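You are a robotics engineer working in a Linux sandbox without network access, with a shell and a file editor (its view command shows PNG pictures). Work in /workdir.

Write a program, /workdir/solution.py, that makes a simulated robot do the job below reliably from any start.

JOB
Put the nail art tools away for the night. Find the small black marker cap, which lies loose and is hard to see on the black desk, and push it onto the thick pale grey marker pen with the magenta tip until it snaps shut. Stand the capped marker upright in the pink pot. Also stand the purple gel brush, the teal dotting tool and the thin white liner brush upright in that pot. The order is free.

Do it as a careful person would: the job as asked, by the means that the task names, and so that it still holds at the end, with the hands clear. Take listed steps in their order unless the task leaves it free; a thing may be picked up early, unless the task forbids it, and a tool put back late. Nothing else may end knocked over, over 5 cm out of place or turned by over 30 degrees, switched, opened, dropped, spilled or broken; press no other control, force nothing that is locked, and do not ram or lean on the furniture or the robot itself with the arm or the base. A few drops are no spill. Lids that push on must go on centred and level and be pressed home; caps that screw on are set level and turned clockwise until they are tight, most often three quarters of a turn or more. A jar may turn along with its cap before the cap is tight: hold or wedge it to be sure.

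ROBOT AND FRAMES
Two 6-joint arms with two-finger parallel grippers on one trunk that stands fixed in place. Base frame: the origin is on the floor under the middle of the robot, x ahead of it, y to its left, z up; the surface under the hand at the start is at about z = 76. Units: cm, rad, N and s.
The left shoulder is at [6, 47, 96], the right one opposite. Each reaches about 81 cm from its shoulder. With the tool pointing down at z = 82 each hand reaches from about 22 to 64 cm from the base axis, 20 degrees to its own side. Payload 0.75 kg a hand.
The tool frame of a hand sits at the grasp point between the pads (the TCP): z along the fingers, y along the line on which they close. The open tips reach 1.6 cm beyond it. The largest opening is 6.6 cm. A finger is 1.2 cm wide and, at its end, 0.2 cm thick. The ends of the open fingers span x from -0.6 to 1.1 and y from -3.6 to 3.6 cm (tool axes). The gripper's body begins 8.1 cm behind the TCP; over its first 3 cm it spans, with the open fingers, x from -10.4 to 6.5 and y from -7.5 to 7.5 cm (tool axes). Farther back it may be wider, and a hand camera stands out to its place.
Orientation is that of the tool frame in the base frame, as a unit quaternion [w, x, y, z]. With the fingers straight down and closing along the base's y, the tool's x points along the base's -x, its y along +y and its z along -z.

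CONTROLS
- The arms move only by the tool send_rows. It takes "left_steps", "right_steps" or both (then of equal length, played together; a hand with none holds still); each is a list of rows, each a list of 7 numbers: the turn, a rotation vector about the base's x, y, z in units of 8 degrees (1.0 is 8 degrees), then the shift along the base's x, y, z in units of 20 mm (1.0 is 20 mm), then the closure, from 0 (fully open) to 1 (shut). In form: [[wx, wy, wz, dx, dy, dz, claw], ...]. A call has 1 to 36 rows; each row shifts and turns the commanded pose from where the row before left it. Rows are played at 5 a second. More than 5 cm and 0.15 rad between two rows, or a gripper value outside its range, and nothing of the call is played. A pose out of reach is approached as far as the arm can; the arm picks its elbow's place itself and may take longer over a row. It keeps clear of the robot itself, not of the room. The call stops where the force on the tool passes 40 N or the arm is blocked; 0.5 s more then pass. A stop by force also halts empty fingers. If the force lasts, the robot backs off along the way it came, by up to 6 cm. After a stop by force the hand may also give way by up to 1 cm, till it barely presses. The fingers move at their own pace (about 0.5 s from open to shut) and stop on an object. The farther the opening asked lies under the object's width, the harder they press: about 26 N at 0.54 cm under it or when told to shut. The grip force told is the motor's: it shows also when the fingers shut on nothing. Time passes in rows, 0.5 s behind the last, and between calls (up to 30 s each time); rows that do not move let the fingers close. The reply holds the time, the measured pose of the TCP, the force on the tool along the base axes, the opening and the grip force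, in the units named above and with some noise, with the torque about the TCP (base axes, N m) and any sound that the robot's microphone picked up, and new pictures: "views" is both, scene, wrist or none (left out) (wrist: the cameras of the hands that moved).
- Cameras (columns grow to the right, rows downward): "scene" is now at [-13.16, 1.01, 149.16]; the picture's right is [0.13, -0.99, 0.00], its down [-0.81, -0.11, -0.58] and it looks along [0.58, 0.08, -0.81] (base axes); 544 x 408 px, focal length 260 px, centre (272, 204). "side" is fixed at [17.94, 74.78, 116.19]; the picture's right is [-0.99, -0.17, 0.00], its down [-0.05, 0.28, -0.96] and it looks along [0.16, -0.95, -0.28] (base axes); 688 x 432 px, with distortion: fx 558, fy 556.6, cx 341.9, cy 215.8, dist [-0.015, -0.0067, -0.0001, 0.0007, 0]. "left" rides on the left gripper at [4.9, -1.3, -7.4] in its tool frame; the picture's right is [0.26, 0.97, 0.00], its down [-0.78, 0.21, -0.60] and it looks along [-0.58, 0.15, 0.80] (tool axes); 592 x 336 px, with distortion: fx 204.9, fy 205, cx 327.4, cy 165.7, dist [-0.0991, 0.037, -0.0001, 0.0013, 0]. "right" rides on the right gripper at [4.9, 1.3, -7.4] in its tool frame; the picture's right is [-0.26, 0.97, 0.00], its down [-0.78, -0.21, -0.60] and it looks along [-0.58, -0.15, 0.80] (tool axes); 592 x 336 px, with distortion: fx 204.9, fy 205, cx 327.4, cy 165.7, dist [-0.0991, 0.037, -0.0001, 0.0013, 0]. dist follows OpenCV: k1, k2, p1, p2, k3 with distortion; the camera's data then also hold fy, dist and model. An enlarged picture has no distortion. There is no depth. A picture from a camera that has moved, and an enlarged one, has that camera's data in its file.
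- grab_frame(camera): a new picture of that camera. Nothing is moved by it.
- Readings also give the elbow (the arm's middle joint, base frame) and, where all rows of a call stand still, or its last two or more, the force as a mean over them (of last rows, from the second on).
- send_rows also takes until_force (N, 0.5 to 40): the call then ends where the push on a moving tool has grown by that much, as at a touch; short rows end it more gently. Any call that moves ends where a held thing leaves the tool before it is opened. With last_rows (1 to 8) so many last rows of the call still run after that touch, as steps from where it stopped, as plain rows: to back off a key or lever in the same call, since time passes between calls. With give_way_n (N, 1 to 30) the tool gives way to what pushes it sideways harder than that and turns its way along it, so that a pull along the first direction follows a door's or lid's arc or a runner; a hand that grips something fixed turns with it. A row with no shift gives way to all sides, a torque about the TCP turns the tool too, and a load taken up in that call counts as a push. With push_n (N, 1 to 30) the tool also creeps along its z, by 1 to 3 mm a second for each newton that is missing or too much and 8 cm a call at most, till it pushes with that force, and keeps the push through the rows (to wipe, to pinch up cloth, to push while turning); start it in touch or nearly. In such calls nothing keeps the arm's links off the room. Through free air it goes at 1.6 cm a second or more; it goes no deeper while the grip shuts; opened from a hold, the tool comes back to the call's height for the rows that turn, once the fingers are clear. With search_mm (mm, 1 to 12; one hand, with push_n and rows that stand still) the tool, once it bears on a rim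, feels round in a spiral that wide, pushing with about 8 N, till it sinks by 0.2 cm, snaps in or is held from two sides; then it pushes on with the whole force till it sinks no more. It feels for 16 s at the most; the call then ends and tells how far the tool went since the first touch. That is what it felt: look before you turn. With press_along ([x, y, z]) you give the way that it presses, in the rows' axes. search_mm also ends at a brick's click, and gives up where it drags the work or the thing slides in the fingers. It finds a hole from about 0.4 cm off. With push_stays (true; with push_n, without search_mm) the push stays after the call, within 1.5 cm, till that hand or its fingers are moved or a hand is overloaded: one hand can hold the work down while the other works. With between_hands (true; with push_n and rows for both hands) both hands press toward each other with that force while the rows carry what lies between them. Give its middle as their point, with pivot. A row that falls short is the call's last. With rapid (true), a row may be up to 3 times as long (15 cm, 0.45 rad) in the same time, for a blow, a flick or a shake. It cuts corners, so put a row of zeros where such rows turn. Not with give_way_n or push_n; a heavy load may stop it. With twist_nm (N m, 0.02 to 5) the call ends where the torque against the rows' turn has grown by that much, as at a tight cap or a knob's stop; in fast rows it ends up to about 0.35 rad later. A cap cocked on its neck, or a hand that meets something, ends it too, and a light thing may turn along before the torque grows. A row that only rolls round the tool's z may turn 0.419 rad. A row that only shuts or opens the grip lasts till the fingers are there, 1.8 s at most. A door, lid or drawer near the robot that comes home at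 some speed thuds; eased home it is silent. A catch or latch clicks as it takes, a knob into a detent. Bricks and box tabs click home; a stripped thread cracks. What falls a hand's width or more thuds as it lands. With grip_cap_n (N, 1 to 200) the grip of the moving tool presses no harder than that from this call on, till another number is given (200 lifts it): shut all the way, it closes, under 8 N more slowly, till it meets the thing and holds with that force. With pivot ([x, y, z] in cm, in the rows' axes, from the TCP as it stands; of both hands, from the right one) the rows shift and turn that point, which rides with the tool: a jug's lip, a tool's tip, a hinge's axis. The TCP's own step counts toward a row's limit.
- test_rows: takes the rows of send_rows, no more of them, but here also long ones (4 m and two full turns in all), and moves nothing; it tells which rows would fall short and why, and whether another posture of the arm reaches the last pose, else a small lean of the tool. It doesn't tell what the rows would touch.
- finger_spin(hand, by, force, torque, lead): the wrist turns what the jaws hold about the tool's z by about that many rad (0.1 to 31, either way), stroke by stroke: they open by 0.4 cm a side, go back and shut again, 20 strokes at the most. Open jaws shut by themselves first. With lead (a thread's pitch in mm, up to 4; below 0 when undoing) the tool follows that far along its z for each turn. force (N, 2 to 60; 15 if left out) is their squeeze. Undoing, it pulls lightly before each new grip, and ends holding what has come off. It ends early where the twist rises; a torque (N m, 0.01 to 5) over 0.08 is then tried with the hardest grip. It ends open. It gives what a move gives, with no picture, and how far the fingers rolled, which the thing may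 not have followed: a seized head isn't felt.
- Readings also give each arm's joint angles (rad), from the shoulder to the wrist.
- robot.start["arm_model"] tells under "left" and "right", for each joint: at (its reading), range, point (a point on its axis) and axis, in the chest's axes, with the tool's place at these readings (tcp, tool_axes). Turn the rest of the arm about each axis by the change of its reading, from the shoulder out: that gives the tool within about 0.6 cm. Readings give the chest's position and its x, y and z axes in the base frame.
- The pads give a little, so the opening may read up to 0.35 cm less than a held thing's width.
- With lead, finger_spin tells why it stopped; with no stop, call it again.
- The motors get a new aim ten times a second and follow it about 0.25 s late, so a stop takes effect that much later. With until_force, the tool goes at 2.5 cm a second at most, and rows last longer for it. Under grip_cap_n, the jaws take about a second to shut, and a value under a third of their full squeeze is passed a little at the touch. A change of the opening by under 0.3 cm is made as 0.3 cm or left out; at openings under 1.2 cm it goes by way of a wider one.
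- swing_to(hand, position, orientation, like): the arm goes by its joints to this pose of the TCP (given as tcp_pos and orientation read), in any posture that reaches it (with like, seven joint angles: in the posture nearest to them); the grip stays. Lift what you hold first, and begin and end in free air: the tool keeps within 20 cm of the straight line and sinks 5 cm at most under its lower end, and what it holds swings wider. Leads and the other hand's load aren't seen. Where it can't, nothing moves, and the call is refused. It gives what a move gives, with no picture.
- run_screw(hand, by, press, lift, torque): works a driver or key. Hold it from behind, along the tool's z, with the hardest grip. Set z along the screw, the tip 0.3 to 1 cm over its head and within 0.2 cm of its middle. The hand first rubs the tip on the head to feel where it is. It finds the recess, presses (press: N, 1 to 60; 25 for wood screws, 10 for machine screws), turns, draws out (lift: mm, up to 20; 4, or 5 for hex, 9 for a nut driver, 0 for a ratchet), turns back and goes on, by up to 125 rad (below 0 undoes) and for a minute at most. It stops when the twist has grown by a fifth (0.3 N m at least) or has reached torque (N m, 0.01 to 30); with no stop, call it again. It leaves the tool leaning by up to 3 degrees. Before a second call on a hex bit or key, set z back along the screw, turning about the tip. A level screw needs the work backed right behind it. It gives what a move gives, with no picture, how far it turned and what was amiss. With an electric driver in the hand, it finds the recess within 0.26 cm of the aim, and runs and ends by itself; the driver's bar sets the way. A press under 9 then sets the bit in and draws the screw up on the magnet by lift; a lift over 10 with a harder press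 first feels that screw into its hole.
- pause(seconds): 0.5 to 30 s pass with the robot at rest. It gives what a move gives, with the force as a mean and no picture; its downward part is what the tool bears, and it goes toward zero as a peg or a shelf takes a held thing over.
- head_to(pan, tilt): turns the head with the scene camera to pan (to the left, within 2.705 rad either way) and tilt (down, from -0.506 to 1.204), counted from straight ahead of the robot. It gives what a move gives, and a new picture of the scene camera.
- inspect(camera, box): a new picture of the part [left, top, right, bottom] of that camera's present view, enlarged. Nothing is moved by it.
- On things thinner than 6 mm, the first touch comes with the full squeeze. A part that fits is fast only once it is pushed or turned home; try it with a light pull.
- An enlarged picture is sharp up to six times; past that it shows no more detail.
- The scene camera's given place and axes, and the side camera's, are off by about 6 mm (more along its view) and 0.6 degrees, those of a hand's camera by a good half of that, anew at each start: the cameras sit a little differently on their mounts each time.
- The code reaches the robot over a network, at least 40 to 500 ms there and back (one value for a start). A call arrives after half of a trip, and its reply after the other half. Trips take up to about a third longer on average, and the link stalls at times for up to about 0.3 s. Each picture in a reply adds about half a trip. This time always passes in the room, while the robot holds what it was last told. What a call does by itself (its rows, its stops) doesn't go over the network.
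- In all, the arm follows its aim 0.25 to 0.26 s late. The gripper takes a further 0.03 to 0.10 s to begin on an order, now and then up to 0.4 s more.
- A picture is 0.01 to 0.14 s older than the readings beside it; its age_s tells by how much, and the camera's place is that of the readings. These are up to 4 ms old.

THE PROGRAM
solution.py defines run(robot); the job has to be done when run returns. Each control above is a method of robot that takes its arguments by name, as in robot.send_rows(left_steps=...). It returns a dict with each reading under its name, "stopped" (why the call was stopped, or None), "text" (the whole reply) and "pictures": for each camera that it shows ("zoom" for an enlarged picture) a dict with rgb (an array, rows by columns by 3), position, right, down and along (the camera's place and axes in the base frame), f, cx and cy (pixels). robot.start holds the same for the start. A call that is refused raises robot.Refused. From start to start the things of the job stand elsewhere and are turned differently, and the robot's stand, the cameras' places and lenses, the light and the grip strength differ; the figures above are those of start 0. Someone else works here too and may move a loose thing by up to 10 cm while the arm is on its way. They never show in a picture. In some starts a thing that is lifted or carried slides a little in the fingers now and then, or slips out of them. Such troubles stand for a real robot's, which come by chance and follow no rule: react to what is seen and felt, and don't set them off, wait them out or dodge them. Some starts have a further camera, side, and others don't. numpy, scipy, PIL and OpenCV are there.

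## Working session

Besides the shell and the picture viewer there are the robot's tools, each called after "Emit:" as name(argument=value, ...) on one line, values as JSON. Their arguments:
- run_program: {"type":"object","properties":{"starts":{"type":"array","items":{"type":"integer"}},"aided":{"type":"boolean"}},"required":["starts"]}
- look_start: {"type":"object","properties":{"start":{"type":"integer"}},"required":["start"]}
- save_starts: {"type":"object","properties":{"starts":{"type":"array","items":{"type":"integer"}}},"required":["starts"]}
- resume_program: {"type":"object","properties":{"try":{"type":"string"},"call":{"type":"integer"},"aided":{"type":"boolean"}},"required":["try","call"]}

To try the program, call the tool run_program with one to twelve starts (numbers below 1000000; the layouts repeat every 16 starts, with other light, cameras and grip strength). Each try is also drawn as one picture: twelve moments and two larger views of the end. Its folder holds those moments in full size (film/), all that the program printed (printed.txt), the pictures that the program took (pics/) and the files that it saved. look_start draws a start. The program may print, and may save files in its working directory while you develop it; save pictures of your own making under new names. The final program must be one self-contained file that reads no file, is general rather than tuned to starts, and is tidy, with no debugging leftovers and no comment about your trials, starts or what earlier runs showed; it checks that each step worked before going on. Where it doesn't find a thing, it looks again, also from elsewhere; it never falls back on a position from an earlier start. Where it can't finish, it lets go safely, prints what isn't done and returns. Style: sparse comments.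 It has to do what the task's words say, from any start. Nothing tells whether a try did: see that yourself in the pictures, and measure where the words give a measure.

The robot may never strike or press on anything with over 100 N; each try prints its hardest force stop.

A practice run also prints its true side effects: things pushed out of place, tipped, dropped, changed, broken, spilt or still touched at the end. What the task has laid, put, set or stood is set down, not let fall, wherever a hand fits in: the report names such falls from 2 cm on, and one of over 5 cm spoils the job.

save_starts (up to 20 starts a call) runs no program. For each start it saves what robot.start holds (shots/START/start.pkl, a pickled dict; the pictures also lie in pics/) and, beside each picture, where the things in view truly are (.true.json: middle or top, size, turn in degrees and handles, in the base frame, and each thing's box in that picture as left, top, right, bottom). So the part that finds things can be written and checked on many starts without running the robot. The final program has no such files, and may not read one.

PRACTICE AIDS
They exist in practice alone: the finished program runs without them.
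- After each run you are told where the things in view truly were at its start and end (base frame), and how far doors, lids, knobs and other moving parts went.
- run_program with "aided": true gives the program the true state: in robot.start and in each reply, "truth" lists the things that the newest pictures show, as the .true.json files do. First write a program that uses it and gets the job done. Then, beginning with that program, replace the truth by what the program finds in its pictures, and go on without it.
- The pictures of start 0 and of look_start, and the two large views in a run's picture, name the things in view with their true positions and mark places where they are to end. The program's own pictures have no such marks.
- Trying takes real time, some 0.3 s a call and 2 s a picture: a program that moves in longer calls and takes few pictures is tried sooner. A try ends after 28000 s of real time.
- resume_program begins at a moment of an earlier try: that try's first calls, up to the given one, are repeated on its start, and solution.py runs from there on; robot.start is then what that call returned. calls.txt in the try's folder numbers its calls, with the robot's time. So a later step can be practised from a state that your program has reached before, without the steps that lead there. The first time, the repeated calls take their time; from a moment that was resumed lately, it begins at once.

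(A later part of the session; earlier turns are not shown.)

Emit:
resume_program(try="009_start11", call=82, aided=true)

```text
start 11: the program ran to its end; ended at 523 s after 243 calls; force stops 0; side effects: marker is still touched; marker/cap is still touched; picture: runs/013_start11/film.png
truly, at the start (base frame, cm): marker pen middle [39.1, -5.0, 76.6], turned -90.0 degrees; brush pot middle [42.4, -11.9, 79.8], turned 163.0 degrees; gel brush middle [30.9, 3.0, 76.4], turned -90.0 degrees; dotting tool middle [30.7, -19.0, 76.4], turned -90.0 degrees; liner brush middle [45.7, 7.0, 76.4], turned -90.0 degrees; marker cap middle [45.0, -18.0, 77.1], turned -90.0 degrees; gel polish box lid middle [61.4, -35.8, 77.9], turned to -0.0 degrees (shut 0.0, open 150.0); gel polish box middle [61.6, -35.7, 76.9], turned -72.0 degrees; mixing cup middle [67.9, -33.8, 76.8], turned -90.0 degrees; nail buffer middle [70.8, -35.2, 77.9], turned -87.0 degrees; gel polish bottle middle [54.5, -57.7, 78.0], turned -46.0 degrees; nail buffer middle [70.4, -35.1, 76.6], turned -86.0 degrees; ten second key middle [75.1, -46.1, 85.1], slid to -0.0 (shut 0.0, open 0.2); swatch stick middle [57.0, -57.9, 76.2], turned -64.0 degrees; thirty second key middle [76.6, -47.9, 85.5], slid to -0.0 (shut 0.0, open 0.2); swatch stick middle [71.8, -44.3, 77.2], turned 19.0 degrees
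truly, at the end (base frame, cm): marker pen middle [37.6, -4.5, 81.9], turned -1.0 degrees; brush pot middle [50.3, -14.8, 79.8], turned 163.0 degrees; gel brush middle [30.9, 3.0, 76.4], turned -90.0 degrees; dotting tool middle [30.8, -19.0, 76.4], turned -90.0 degrees; liner brush middle [45.7, 7.0, 76.4], turned -90.0 degrees; marker cap middle [37.6, -4.4, 87.3], turned -59.0 degrees; nail tip case lid middle [71.9, -8.0, 77.9], turned to -0.0 degrees (shut 0.0, open 115.0); false nail tip middle [72.0, -5.2, 76.4], turned -8.0 degrees; nail tip case middle [72.0, -8.0, 76.9], turned -90.0 degrees; false nail tip middle [72.0, -8.8, 76.4], turned 4.0 degrees; false nail tip middle [72.4, -7.0, 76.4], turned -2.0 degrees; false nail tip middle [72.4, -10.6, 76.4], turned 10.0 degrees; jar lid middle [72.0, -15.0, 78.1], turned -90.0 degrees; glitter jar middle [72.0, -15.0, 77.1], turned -90.0 degrees; emery board middle [75.0, 6.0, 76.2], turned -90.0 degrees; gel polish box lid middle [61.4, -35.8, 77.9], turned to -0.0 degrees (shut 0.0, open 150.0)
truly, parts that move: gel polish box lid turns from 0 (shut) to 150 (open) degrees: -0 at the start, -0 to -0 on the way, -0 at the end; ten second key slides from 0 (shut) to 2 (open) mm: -0 at the start, -0 to -0 on the way, -0 at the end; thirty second key slides from 0 (shut) to 2 (open) mm: -0 at the start, -0 to -0 on the way, -0 at the end; nail tip case lid turns from 0 (shut) to 115 (open) degrees: -0 at the start, -0 to -0 on the way, -0 at the end
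```

```bash
cd /workdir && cut -c1-200 runs/013_start11/dev.txt | grep -v -E "settle|fit " | tail -70
```

```text
[2-3] t199 c0 sight_seat [-0.07 -0.12  0.31] cap [38.17 -4.06 89.57] ax [0.   0.01 1.  ] d [0.07 0.04 0.07] tilt 1
[5-7] t203 c0 sight_mouth [-0.05  0.05  1.4 ] F [-2. -2.  3.] w 1.09 true [0.  0.1 1.4] tilt 1 0
[10-12] t209 c0 sight_mouth [0.1  0.24 1.19] F [ 1. -1. 12.] w 1.09 true [0.1 0.3 1.2] tilt 0 0
[16-18] t218 c0 sight_mouth [0.1  0.12 1.19] F [ 3.  2. 15.] w 1.09 true [0.1 0.2 1.2] tilt 1 0
[26-28] t231 c0 sight_mouth [0.12 0.1  1.2 ] F [ 0. -1. 14.] w 0.99 true [0.1 0.1 1.2] tilt 0 0
[37-39] t246 c0 sight_mouth [ 0.   -0.02  0.43] F [4. 4. 7.] w 0.99 true [ 0.  -0.1  0.5] tilt 1 0
[1-39] t246 c1 start_cap 
[43-44] t255 c0 sight_seat [-0.04 -0.13  0.3 ] cap [37.81 -4.11 89.66] ax [0.   0.01 1.  ] d [ 0.11  0.09 -0.14] tilt 1
[47-49] t260 c0 sight_mouth [-0.13 -0.02  1.48] F [2. 3. 6.] w 0.99 true [-0.1  0.   1.5] tilt 1 0
[53-55] t267 c0 sight_mouth [-0.03 -0.    0.21] F [1. 0. 7.] w 0.99 true [0.  0.  0.2] tilt 1 0
[41-55] t267 c0 start_cap 
[58-59] t275 c0 sight_seat [-0.06 -0.1   0.3 ] cap [37.65 -4.13 89.56] ax [0.01 0.01 1.  ] d [ 0.15  0.07 -0.04] tilt 1
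[61-63] t279 c0 sight_mouth [-0.02  0.04  1.45] F [-4. -4.  3.] w 0.99 true [-0.1  0.   1.5] tilt 1 0
[67-69] t286 c0 sight_mouth [0.08 0.25 1.2 ] F [-1. -2.  9.] w 0.99 true [0.1 0.3 1.2] tilt 1 1
[72-74] t293 c0 sight_mouth [0.19 0.23 1.2 ] F [ 8.  6. 17.] w 0.99 true [0.2 0.3 1.2] tilt 1 1
[81-83] t306 c0 sight_mouth None F [2. 3. 8.] w 0.99 true [0.  0.  0.2] tilt 1 0
[57-83] t306 c1 start_cap 
[87-88] t315 c0 sight_seat [-0.09 -0.09  0.31] cap [37.75 -4.2  89.42] ax [0.   0.02 1.  ] d [ 0.15  0.1  -0.08] tilt 1
[97-99] t328 c0 sight_mouth [-0.17 -0.01  1.51] F [3. 3. 5.] w 0.99 true [-0.2  0.   1.6] tilt 1 0
[106-108] t339 c0 sight_mouth [0.21 0.23 1.19] F [ 3.  3. 10.] w 0.99 true [0.2 0.3 1.2] tilt 0 0
[117-119] t353 c0 sight_mouth [ 0.01 -0.02  0.41] F [2. 3. 6.] w 0.99 true [0.  0.  0.5] tilt 1 0
[86-119] t353 c1 start_cap 
[122-123] t361 c0 sight_seat [-0.07 -0.11  0.32] cap [37.69 -4.06 89.42] ax [0.   0.01 1.  ] d [ 0.09  0.04 -0.08] tilt 1
[126-128] t366 c0 sight_mouth [-0.14  0.    1.46] F [1. 0. 6.] w 0.99 true [-0.1  0.   1.5] tilt 1 0
[132-134] t374 c0 sight_mouth [0.07 0.11 1.2 ] F [ 1. -1. 11.] w 0.99 true [0.  0.1 1.2] tilt 1 0
[138-140] t382 c0 sight_mouth [0.13 0.16 1.2 ] F [-5. -5. 12.] w 0.99 true [0.1 0.2 1.2] tilt 0 0
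[145-147] t392 c0 sight_mouth [0.06 0.12 1.19] F [ 2. -1. 13.] w 0.99 true [0.  0.2 1.2] tilt 0 0
[152-154] t402 c0 sight_mouth [-0.01  0.16  1.19] F [ 3.  2. 15.] w 0.99 true [0.  0.2 1.2] tilt 0 1
[163-165] t416 c0 sight_mouth [0.17 0.17 1.2 ] F [ 4.  0. 18.] w 0.99 true [0.2 0.3 1.2] tilt 0 1
[174-176] t431 c0 sight_mouth [0.12 0.12 1.2 ] F [-5. -7. 15.] w 0.99 true [0.1 0.2 1.2] tilt 0 1
[181-183] t440 c0 sight_mouth None F [ 7.  4. 20.] w 0.99 true [0.3 0.2 1.2] tilt 0 2
[190-192] t454 c0 sight_mouth [0.24 0.04 1.2 ] F [ 2.  1. 13.] w 0.99 true [0.2 0.  1.2] tilt 0 0
[201-203] t468 c0 sight_mouth [-0.16  0.04  1.18] F [ 7.  6. 14.] w 0.99 true [-0.1  0.1  1.2] tilt 0 1
[212-214] t482 c0 sight_mouth [0.08 0.11 1.2 ] F [-3. -3. 12.] w 0.99 true [0.2 0.2 1.2] tilt 0 1
[218-220] t489 c0 sight_mouth [0.22 0.21 1.19] F [ 4.  4. 18.] w 0.99 true [0.3 0.3 1.2] tilt 0 1
[228-230] t503 c0 sight_mouth [0.13 0.22 1.19] F [ 1. -0. 15.] w 0.99 true [0.2 0.3 1.2] tilt 0 1
[237-239] t516 c0 sight_mouth [-0.   -0.02  0.22] F [4. 4. 7.] w 0.99 true [0.  0.  0.2] tilt 1 0
[121-239] t516 c3 start_cap 
   push 240 [37.68 -4.55 88.01] [1.5 1.7 9.9] 0.99 true [0.  0.1 0.2] tilt 1 0
   push 241 [37.68 -4.54 87.99] [ 3.9  4.5 13.3] 0.99 true [0.  0.1 0.2] tilt 1 0
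  SOUND 242 heard: snap
   push 242 [37.67 -4.53 87.87] [-2.8 -1.5 11.7] 0.99 true [0.  0.1 0.1] tilt 1 0
[239-243] t523 c0 press True r dp [-0.03  0.02 -0.03] dr 0.004 F [-3 -3 -2] w 0.99
calls 243 time 522.7 cpu 6.186819868
```

```bash
cd /workdir && ls && wc -l dev/p*.py && cat build.sh && cat dev/p1_core.py
```

```text
__pycache__
build.sh
dev
mont.py
pics
runs
shots
solution.py
start0
v
   81 dev/p1_core.py
  515 dev/p2_vision.py
  220 dev/p3_arm.py
   48 dev/p4_cal.py
  181 dev/p5_rig.py
  159 dev/p6_find.py
  419 dev/p7_job.py
   65 dev/pnp.py
   16 dev/probe.py
 1704 total
#!/bin/bash
cd /workdir; cat dev/p[0-9]_*.py > solution.py
for x in "$@"; do cat dev/$x.py >> solution.py; done
python3 -m py_compile solution.py && wc -l solution.py
"""Cap the marker and stand it, with the three thin nail art tools, in the pink pot.

Lengths are in cm, angles in rad, poses are (position, rotation matrix) in the base frame.
"""
import contextlib
import functools
import itertools

import cv2
import numpy as np
from scipy import ndimage
from scipy.optimize import least_squares
from scipy.spatial.transform import Rotation

DESK = 76.0
STAND_EDGE, STAND_TOP = 18.3, 84.5
DESK_AREA = ((20.0, 64.0), (-42.0, 42.0))
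X, Y, Z = np.eye(3)
SIDES = ('left', 'right')


class Trouble(Exception):
    """A step did not work out."""


# ---------------------------------------------------------------- geometry

def norm(v):
    return np.linalg.norm(v, axis=-1)


def unit(v):
    v = np.asarray(v, float)
    return v / np.maximum(norm(v), 1e-9)[..., None]


def dot(a, b):
    return (a * b).sum(-1)


def turn(vector):
    return Rotation.from_rotvec(vector).as_matrix()


def turn_between(a, b):
    return Rotation.from_matrix(b @ a.T).as_rotvec()


def about_z(a):
    c, s = np.cos(a), np.sin(a)
    return np.array([[c, -s, 0], [s, c, 0], [0, 0, 1.0]])


def about_y(a):
    c, s = np.cos(a), np.sin(a)
    return np.array([[c, 0, s], [0, 1.0, 0], [-s, 0, c]])


def heading(a):
    return np.stack([np.cos(a), np.sin(a), np.zeros_like(a, float)], -1)


def bearing(v):
    return np.arctan2(v[..., 1], v[..., 0])


def frame(z, x):
    """Rotation with the given z axis and its x axis as near to x as can be."""
    z = unit(z)
    y = unit(np.cross(z, x))
    return np.stack([np.cross(y, z), y, z], 1)


def grid(*axes):
    return np.stack(np.meshgrid(*axes, indexing='ij'), -1).reshape(-1, len(axes))


def span(low, high, step):
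    return np.linspace(low, high, max(2, int(round((high - low) / step)) + 1))
```

```bash
cd /workdir && cat dev/p7_job.py
```

```text
# ---------------------------------------------------------------- taking and putting down

def pinch(thing, along, rotation, gap=0.0):
    """The tool's pose with the fingertips around a place on a thing and a gap above the desk."""
    position = thing.at(along) - rotation @ (FINGERTIP - 0.25 * Z)
    return position + Z * (gap - tip_height((position, rotation), 2 * thing.radius)), rotation


def tip_height(pose, opening):
    return (pose[0] + hand_shape(round(opening, 1))[:2] @ pose[1].T)[..., 2].min() - DESK


def side_grasp(thing, along, lean, tilt):
    """Across a lying thing, the fingers leaning towards its base and tilted about its axis."""
    down = turn(thing.axis * tilt) @ (-Z * np.cos(lean) - thing.axis * np.sin(lean))
    return pinch(thing, along, frame(down, thing.axis))


def top_grasp(thing, azimuth, lean):
    """Over a standing thing, the fingers leaning along an azimuth."""
    down = heading(azimuth) * np.sin(lean) - Z * np.cos(lean)
    return pinch(thing, 0.45, frame(down, -heading(azimuth)), 0.1)


def ranked(options):
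    return sorted((option for option in options if np.isfinite(option[0])), key=lambda option: option[0])


def best(options, trouble):
    """What follows the cost in the cheapest option."""
    options = ranked(options)
    if not options:
        raise Trouble(trouble)
    return options[0][1:]


def pose_cost(arm, poses, opening, beads, least=0.25):
    cost = max(arm.strain(arm.joints(pose)) for pose in poses)
    return cost + crowding(min(hand_gap(pose, opening, beads) for pose in poses), least) if np.isfinite(cost) else cost


AZIMUTHS = np.arange(36) * np.pi / 18
MAKESHIFT = 30
HOVER = 8.5


class Handler(Scout):
    """Takes things from the desk and puts them back."""

    def grasps(self, arm, thing):
        """Ways for a hand to take a thing, as (cost, function that gives the pose), the best first.

        Those that cost MAKESHIFT or more are only good for moving it to a better place.
        """
        if thing.axis[2] > 0.7:
            ways = [(2 * (lean - 0.2) ** 2, top_grasp, azimuth, lean) for azimuth in AZIMUTHS[::2] for lean in (0.1, 0.25, 0.4, 0.55)]
        else:
            along, lean = {'marker': (8.2, 0.44), 'cap': (0.5, 0.8)}.get(thing.name, (9.2, 0.38))
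            ways = [(8 * tilt ** 2 + 4 * less, side_grasp, along, lean - less, tilt)
                    for less, tilt in grid((0, 0.08, 0.16), span(-0.3, 0.3, 0.05))]
            ways += [(MAKESHIFT + 2 * tilt ** 2 + lean ** 2, side_grasp, along, lean, tilt) for along, lean, tilt
                     in grid((6, 3, 9) if thing.is_rod else [0.5], (0, -0.45, 0.45), span(-0.5, 0.5, 0.25))]
        beads, opening = self.obstacles(skip=[thing]), 2 * thing.radius + 1.4
        ways = [(cost, functools.partial(way, thing, *numbers)) for cost, way, *numbers in ways]
        return ranked((cost + pose_cost(arm, [raised(way(), d) for d in (0, 2.5, 5, 8)], opening, beads, 0), way) for cost, way in ways)

    def take(self, arm, thing, grasp):
        """Pick a thing up from the desk, looking at it twice on the way down."""
        planned, ends = thing.at(thing.body / 2), np.array([0, thing.length])
        self.grip(arm, FULL_OPENING)
        self.travel(arm, raised(grasp(), 8))
        if not self.locate(thing, [self.look(arm, thing.at(ends), 2.5)], planned, 3) or norm(thing.at(thing.body / 2) - planned) > 2:
            thing.state = 'lost'
            raise Trouble(f'the {thing.name} is not where it was')
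        self.grip(arm, 2 * thing.radius + 1.4)
        self.slide(arm, raised(grasp(), 1.6 if thing.is_rod else 2.6), 0.25)
        if not measure(thing, [self.look(arm, thing.at(ends), 1.0)], 0.2):
            thing.state = 'lost'
            raise Trouble(f'the {thing.name} is not under the hand')
        self.slide(arm, grasp(), 0.15, pace=0.6)
        self.grip(arm, 0)
        if arm.opening < 2 * thing.radius - 0.45:
            thing.state = 'lost'
            raise Trouble(f'the fingers missed the {thing.name}')
        base, axis = hold_of(arm.pose(), thing.pose)
        arm.load, arm.hold, thing.state = thing, (base * [1, 0, 1], unit(axis * [1, 0, 1])), 'held'
        self.slide(arm, raised(arm.pose(), 4))

    def onlookers(self, arm, points):
        """Pictures of what a hand is doing, from the other hand and the head."""
        return [self.look(camera, points, 3.5) for camera in (self.other(arm), self.head)]

    def check_hold(self, arm, onlookers=None):
        """Measure how a rod sits in the fingers; tell how far an end of it has shifted."""
        rod, (position, rotation), ends = arm.load, arm.pose(), np.array([0, arm.load.length])
        before = rod.at(ends)
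        onlookers = onlookers or self.onlookers(arm, before)
        views = [self.look(arm, before, 2.5)] + onlookers
        base, axis = arm.hold
        along, across = (FINGERTIP - base) @ axis, np.cross(Y, axis)

        def family(x):
            turned = unit(axis + across * x[..., 3:4] + Y * x[..., 4:5])
            middle = base + axis * (along + x[..., :1]) + across * x[..., 1:2] + Y * x[..., 2:3]
            return position + (middle - turned * along) @ rotation.T, turned @ rotation.T

        spread = np.array([0.5, 0.2, 0.1, 0.1, 0.03])
        trials = grid(span(-2.4, 2.4, 0.4), (-0.4, 0, 0.4), [0], span(-0.6, 0.6, 0.04), [0])
        slid = search(rod, views, family, trials, spread / 2, keep=1)[0][1]
        refine = functools.partial(fit, rod, views, family, spread=spread, reaches=(0.5, 0.25, 0.12, 0.07), drifting=onlookers)
        rival = refine(slid)[1]
        x, share = refine(np.zeros(5))
        if rival > share + 0.05:
            x, share = refine(slid)
        if share > 0.4:
            rod.pose = family(x)
            arm.note_hold()
        return norm(rod.at(ends) - before).max()

    def let_go(self, arm, state):
        thing, arm.load = arm.load, None
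        thing.state = state
        self.grip(arm, 2 * thing.radius + 1.0)
        self.slide(arm, backed(arm.pose(), 6), pace=0.8)

    def put_down(self, arm):
        """Set a hand's load down on a free part of the desk that both hands reach."""
        thing, beads, options = arm.load, self.obstacles(arm), []
        if thing.is_rod:
            self.check_hold(arm)
        for place in grid(span(32, 46, 3.5), span(-12, 12, 4)):
            rests = [(abs(swing) + (not thing.is_rod), thing.lying(np.r_[place, np.pi + swing]), -Z) for swing in (0, -0.5, 0.5)]
            rests += [(0, thing.standing(place), heading(azimuth)) for azimuth in AZIMUTHS[::3] if not thing.is_rod]
            for cost, rest, pointing in rests:
                pose = tool_pose(arm.hold, rest, pointing)
                pose = raised(pose, max(0.05 - tip_height(pose, arm.opening), 0))
                cost += 0.01 * norm(place - [39, 0]) ** 2 + 5 * crowding(bead_gap(thing.beads(rest), beads) - 0.5)
                options.append((cost + pose_cost(arm, [pose, raised(pose, 4), backed(pose, 6)], 2.4, beads), pose))
        pose, = best(options, f'there is no room to put the {thing.name} down')
        self.travel(arm, raised(pose, 4))
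        self.slide(arm, pose, 0.25, pace=0.8)
        self.let_go(arm, 'loose')

    def withdraw(self, arm):
        """Move a hand straight away from what it was working at."""
        pose = arm.pose()
        if arm.load:
            over_pot = norm((arm.load.base - self.pot.base)[:2]) < self.pot.radius + 1
            rise = max(DESK + (self.pot.length + 1.5 if over_pot else 3) - arm.load.base[2], 2.5 * (arm.load is self.cap))
            away = raised(pose, rise)
        else:
            away = backed(pose, np.clip(5 - self.room(arm, arm.q, self.obstacles(arm)), 0, 5))
        if norm(away[0] - pose[0]) > 1 and away[0][2] > pose[0][2] and np.isfinite(arm.strain(arm.joints(away))):
            self.slide(arm, away)

    def clear_hands(self):
        """Empty both hands and park them."""
        for arm in sorted(self.arms, key=lambda arm: (arm.load is not None, arm.load is not self.cap)):
            self.withdraw(arm)
            if arm.load:
                self.put_down(arm)
            self.park(arm)
            if arm.claw:
                self.grip(arm, FULL_OPENING)

    def bring_nearer(self, thing):
        """Move a thing to where there is more room to work on it."""
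        options = [(cost, arm, grasp) for arm in self.arms for cost, grasp in self.grasps(arm, thing)[:1]]
        arm, grasp = best(options, f'the {thing.name} cannot be reached')
        self.take(arm, thing, grasp)
        raise Trouble(f'the {thing.name} has to be moved first')


# ---------------------------------------------------------------- the job

class Job(Handler):
    """Caps the marker and stands the tools in the pot."""

    TRIES = 6
    NECK_TOP, PECKS, HARDEST_PUSH = 1.2, 25, 35

    def stands(self, arm, hold):
        """Places where a hand can stand the marker on the desk, as (cost, foot, pointing), the best first."""
        beads, options = self.obstacles(skip=[self.marker]), []
        for foot in grid(span(30, 46, 4), span(-16, 16, 4), [DESK]):
            cost = crowding(bead_gap(self.marker.beads((foot, Z)), beads) - 1.5) + 0.03 * abs(foot[0] - 40)
            for pointing in heading(AZIMUTHS) if np.isfinite(cost) else ():
                pose = tool_pose(hold, (foot, Z), pointing)
                options.append((cost + pose_cost(arm, [pose, raised(pose, 4)], 1.2, beads), foot, pointing))
        return ranked(options)

    def presses(self, arm, hold, seat, beads):
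        """Ways for a hand to have the cap home on the marker, as (cost, pointing), the best first."""
        poses = [(tool_pose(hold, seat, pointing), pointing) for pointing in heading(AZIMUTHS)]
        return ranked((pose_cost(arm, [shifted(pose, seat[1] * d) for d in (0, 5)], 2.4, beads), pointing) for pose, pointing in poses)

    def plan_capping(self):
        """Plans of which hand takes the marker, how, where it stands it, and how the other hand takes the cap."""
        plans, things = [], self.obstacles(skip=[self.marker, self.cap])
        for holder in self.arms:
            presser = self.other(holder)
            picks = [pick for pick in self.grasps(presser, self.cap)[:6] if pick[0] < MAKESHIFT]
            for grasp_cost, grasp in self.grasps(holder, self.marker)[:1] if picks else ():
                hold = hold_of(grasp(), self.marker.pose)
                grasp_cost += min([5] + [slot[0] / 2 for slot in self.slots(holder, self.marker, hold)[:1]])
                for stand_cost, foot, pointing in self.stands(holder, hold)[:40] if grasp_cost < MAKESHIFT else ():
                    beads = np.r_[things, holder.beads(tool_pose(hold, (foot, Z), pointing), 1.2), self.marker.beads((foot, Z))[:12]]
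                    for pick_cost, pick in picks:
                        press = self.presses(presser, hold_of(pick(), self.cap.pose), (foot + Z * self.marker.body, Z), beads)
                        cost = pose_cost(presser, [raised(pick(), d) for d in (0, 4, 8)], 4, beads, 1) + press[0][0] if press else np.inf
                        plans.append((grasp_cost + stand_cost + pick_cost + cost, holder, grasp, foot, pointing, pick))
        return ranked(plans)

    def stand_marker(self, arm, foot, pointing):
        self.travel(arm, tool_pose(arm.hold, (foot + Z * 3, Z), pointing))
        self.check_hold(arm)
        for _ in range(3):
            pose = tool_pose(arm.hold, (foot - Z * 0.05, Z), pointing)
            if not np.isfinite(pose_cost(arm, [pose], arm.opening, self.obstacles(arm), 0)):
                break
            self.slide(arm, raised(pose, 0.8), 0.3)
            self.slide(arm, pose, 0.2, pace=0.4)
            if self.check_hold(arm) < 0.4:
                return
        raise Trouble('the marker does not stand straight')

    def sight_seat(self, arm):
        """Where the cap has to go, as the camera of the hand that holds it sees the marker standing on the desk."""
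        marker = self.marker

        def family(x):
            return marker.base + x, marker.axis

        view = self.look(arm, marker.at(np.array([7, 13])), 1.2)
        lift = Z * np.clip(DESK - marker.base[2], -0.1, 0.4)
        shift, share = fit(marker, [view], family, lift, [0.2, 0.2, 0.05])
        return marker.at(marker.body) + (shift if share > 0.4 else lift)

    def sight_mouth(self, arm):
        points = self.marker.at(np.array([9.5, 12.5]))
        views = [self.look(camera, points, 1.2) for camera in (self.other(arm), arm)]
        return mouth_offset(self.cap, self.marker, arm.pose()[1], views)

    def start_cap(self, arm, pointing):
        """Try the cap lightly on the neck, centring it by eye, until it goes over; return its seat."""
        axis, rng = self.marker.axis, np.random.default_rng(0)

        def above(height):
            return tool_pose(arm.hold, (seat + aside + axis * height, axis), pointing)

        seat, aside = self.marker.at(self.marker.body), np.zeros(3)
        self.slide(arm, above(2.6), 0.2)
        seat = self.sight_seat(arm)
        self.slide(arm, above(2.2), 0.12)
        self.slide(arm, above(self.NECK_TOP + 0.3), 0.15, pace=0.4)
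        for count in range(self.PECKS):
            offset = self.sight_mouth(arm)
            if offset is not None:
                seat = self.cap.base - offset
            miss = self.cap.base - seat
            if miss @ axis < self.NECK_TOP - 0.3:
                return seat
            if count:
                aside = 0.7 * aside - (0.3 * miss + rng.normal(size=3) * min(0.005 * count, 0.06)) * [1, 1, 0]
            self.slide(arm, above(self.NECK_TOP + 0.3), 0.07, pace=0.4)
            self.slide(arm, above(self.NECK_TOP - 0.8), pace=0.3)
        raise Trouble('the cap does not go over the neck')

    def press(self, arm, home):
        """Push the cap down, harder and harder and keeping it straight, until it snaps; tell whether it did."""
        axis = self.marker.axis
        for _ in range(20):
            height = (arm.pose()[0] - home[0]) @ axis
            if 'snap' in self.heard or arm.force @ axis > self.HARDEST_PUSH or height < -0.6:
                break
            straighten = arm.joints(shifted(home, axis * height)) - arm.q
            if self.command(arm, [arm.aim + arm.push(-3 * axis) + 0.7 * straighten], pace=0.3, rest=2):
                break
        self.drive(arm, [arm.q])
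        return 'snap' in self.heard

    def neck_shows(self):
        """Whether either hand's camera sees the magenta neck of the marker."""
        points = self.marker.at(self.marker.body + span(-0.6, 1.8, 0.1))
        views = [self.look(arm, points, 1.2) for arm in self.arms]
        return any(((view.value('magenta', points) > 0.5) & view.shows(points)).sum() > 2 for view in views)

    def cap_marker(self):
        """Stand the marker on the desk with one hand and press the cap on with the other. It stays in the first."""
        marker, cap = self.marker, self.cap
        self.find(cap)
        plans = self.plan_capping()
        if not plans:
            self.bring_nearer(max(marker, cap, key=lambda thing: norm(thing.at(thing.body / 2) - [39, 0, DESK])))
        _, holder, grasp, foot, pointing, pick = plans[0]
        presser = self.other(holder)
        self.park(presser)
        self.take(holder, marker, grasp)
        self.stand_marker(holder, foot, pointing)
        self.take(presser, cap, pick)
        seat = marker.at(marker.body), marker.axis
        pointing, = best(self.presses(presser, presser.hold, seat, self.obstacles(presser, [marker])), 'the cap cannot be brought to the marker')
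        self.travel(presser, shifted(tool_pose(presser.hold, seat, pointing), marker.axis * 5))
        self.heard = ''
        home = tool_pose(presser.hold, (self.start_cap(presser, pointing), marker.axis), pointing)
        snapped = self.press(presser, home)
        if not snapped:
            self.grip(presser, 2.4)
            self.slide(presser, shifted(home, marker.axis * 1.3), 0.15)
            self.grip(presser, 0)
            snapped = self.press(presser, shifted(home, marker.axis * 0.5))
        if not snapped and self.neck_shows():
            raise Trouble('the cap did not snap on')
        bare = marker.tip, marker.length
        marker.tip, marker.length = 'black', marker.body + cap.length
        self.let_go(presser, 'on')
        if self.neck_shows():
            cap.state, (marker.tip, marker.length) = 'lost', bare
            raise Trouble('the cap is not on the marker')
        self.park(presser)
        return holder

    def slots(self, arm, rod, hold):
        """Ways for a hand to stand a rod in the pot, leaning towards the rim, as (cost, pose), the best first."""
        pot, options = self.pot, []
        potted = [other for other in self.rods if other.state == 'potted']
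        beads = self.obstacles(skip=[rod, self.cap] + potted)
        company = np.concatenate([other.beads() for other in potted] + [[[0, 0, 0, 1.0]]])
        for outward in heading(AZIMUTHS[::2]):
            butt = pot.at(POT_FLOOR) + outward * 0.75
            axis = unit(pot.at(pot.length) + outward * (POT_MOUTH - rod.radius - 0.3) - butt)
            own = rod.beads((butt, axis))
            cost = 0.6 * (3 - len(potted)) * (1 - outward[0]) + 2 * np.exp(-bead_gap(own[:8], company) / 0.4) + 3 * np.exp(-bead_gap(own[10:], company))
            for pointing in heading(AZIMUTHS):
                for rise in (0.1, 0.7, 1.4):
                    pose = tool_pose(hold, (butt + Z * rise, axis), pointing)
                    poses = [pose, raised(pose, 4), raised(pose, HOVER), backed(pose, 6)]
                    effort = pose_cost(arm, poses, 2 * rod.radius + 1.0, beads, 0.55)
                    if np.isfinite(effort):
                        gap = min(hand_gap(pose, 2 * rod.radius + 1.0, company) for pose in poses)
                        options.append((cost + effort + 3 * rise + 4 * np.exp(-gap / 0.6), pose))
                    if np.isfinite(effort) or not np.isfinite(arm.strain(arm.joints(pose))):
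                        break
        return ranked(options)

    def fetch(self, rod):
        """Take a rod with the hand that can best stand it in the pot."""
        options = []
        for arm in self.arms:
            for cost, grasp in self.grasps(arm, rod)[:1]:
                options += [(cost + slot[0], arm, grasp) for slot in self.slots(arm, rod, hold_of(grasp(), rod.pose))[:1]]
        if not options:
            self.bring_nearer(rod)
        arm, grasp = best(options, f'the {rod.name} cannot be reached')
        self.park(self.other(arm))
        self.take(arm, rod, grasp)
        return arm

    def stand_in_pot(self, arm):
        rod = arm.load
        self.withdraw(arm)
        for _ in range(4):
            pose, = best(self.slots(arm, rod, arm.hold), f'the {arm.name} hand cannot bring the {rod.name} to the pot')
            target, pointing = arm.carried(pose), pose[1][:, 2]
            self.travel(arm, raised(pose, HOVER))
            before, views = self.pot.base, self.onlookers(arm, [self.pot.base, rod.at(rod.length)])
            if max(self.check_hold(arm, views), self.follow_pot(views)) < 0.9:
                break
        pose = tool_pose(arm.hold, (target[0] + self.pot.base - before, target[1]), pointing)
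        self.slide(arm, raised(pose, HOVER), 0.25)
        self.slide(arm, raised(pose, 1.0), 0.25)
        self.slide(arm, pose, 0.25, pace=0.5)
        if self.follow_pot([self.view_of_pot(camera) for camera in (self.other(arm), self.head)]) > 1.5:
            raise Trouble('the pot has moved')
        self.let_go(arm, 'potted')
        self.park(arm)
        views = [self.view_of_pot(camera) for camera in (*self.arms, self.head)]
        for other in self.rods:
            if other.state == 'potted' and not self.locate_in_pot(other, views):
                other.state = 'lost'

    def put_away(self, rod):
        self.find(rod)
        if rod.state != 'potted':
            self.stand_in_pot(self.cap_marker() if rod.tip == 'magenta' else self.fetch(rod))

    def work(self):
        tries = dict.fromkeys(self.rods, 0)
        for _ in range(self.TRIES * len(self.rods)):
            waiting = [rod for rod in self.rods if rod.state != 'potted' and tries[rod] < self.TRIES]
            if not waiting:
                break
            rod = min(waiting, key=lambda rod: tries[rod] // 3)
            tries[rod] += 1
            try:
                if not self.calibrated:
                    self.calibrate()
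                self.clear_hands()
                self.take_stock()
                self.put_away(rod)
            except (Trouble, self.robot.Refused) as trouble:
                print(f'Setback: {trouble}.')

    def finish(self):
        """Let go of everything, move the hands clear and say what is left to do."""
        for _ in range(3):
            with contextlib.suppress(Trouble, self.robot.Refused):
                self.clear_hands()
        left = ['cap the marker'] * (self.cap.state != 'on')
        left += [f'stand the {rod.name} in the pot' for rod in self.rods if rod.state != 'potted']
        print('Not done: ' + ', '.join(left) + '.' if left else 'The marker is capped and all four tools stand in the pot.')


def run(robot):
    job = Job(robot)
    try:
        job.work()
    finally:
        job.finish()
```

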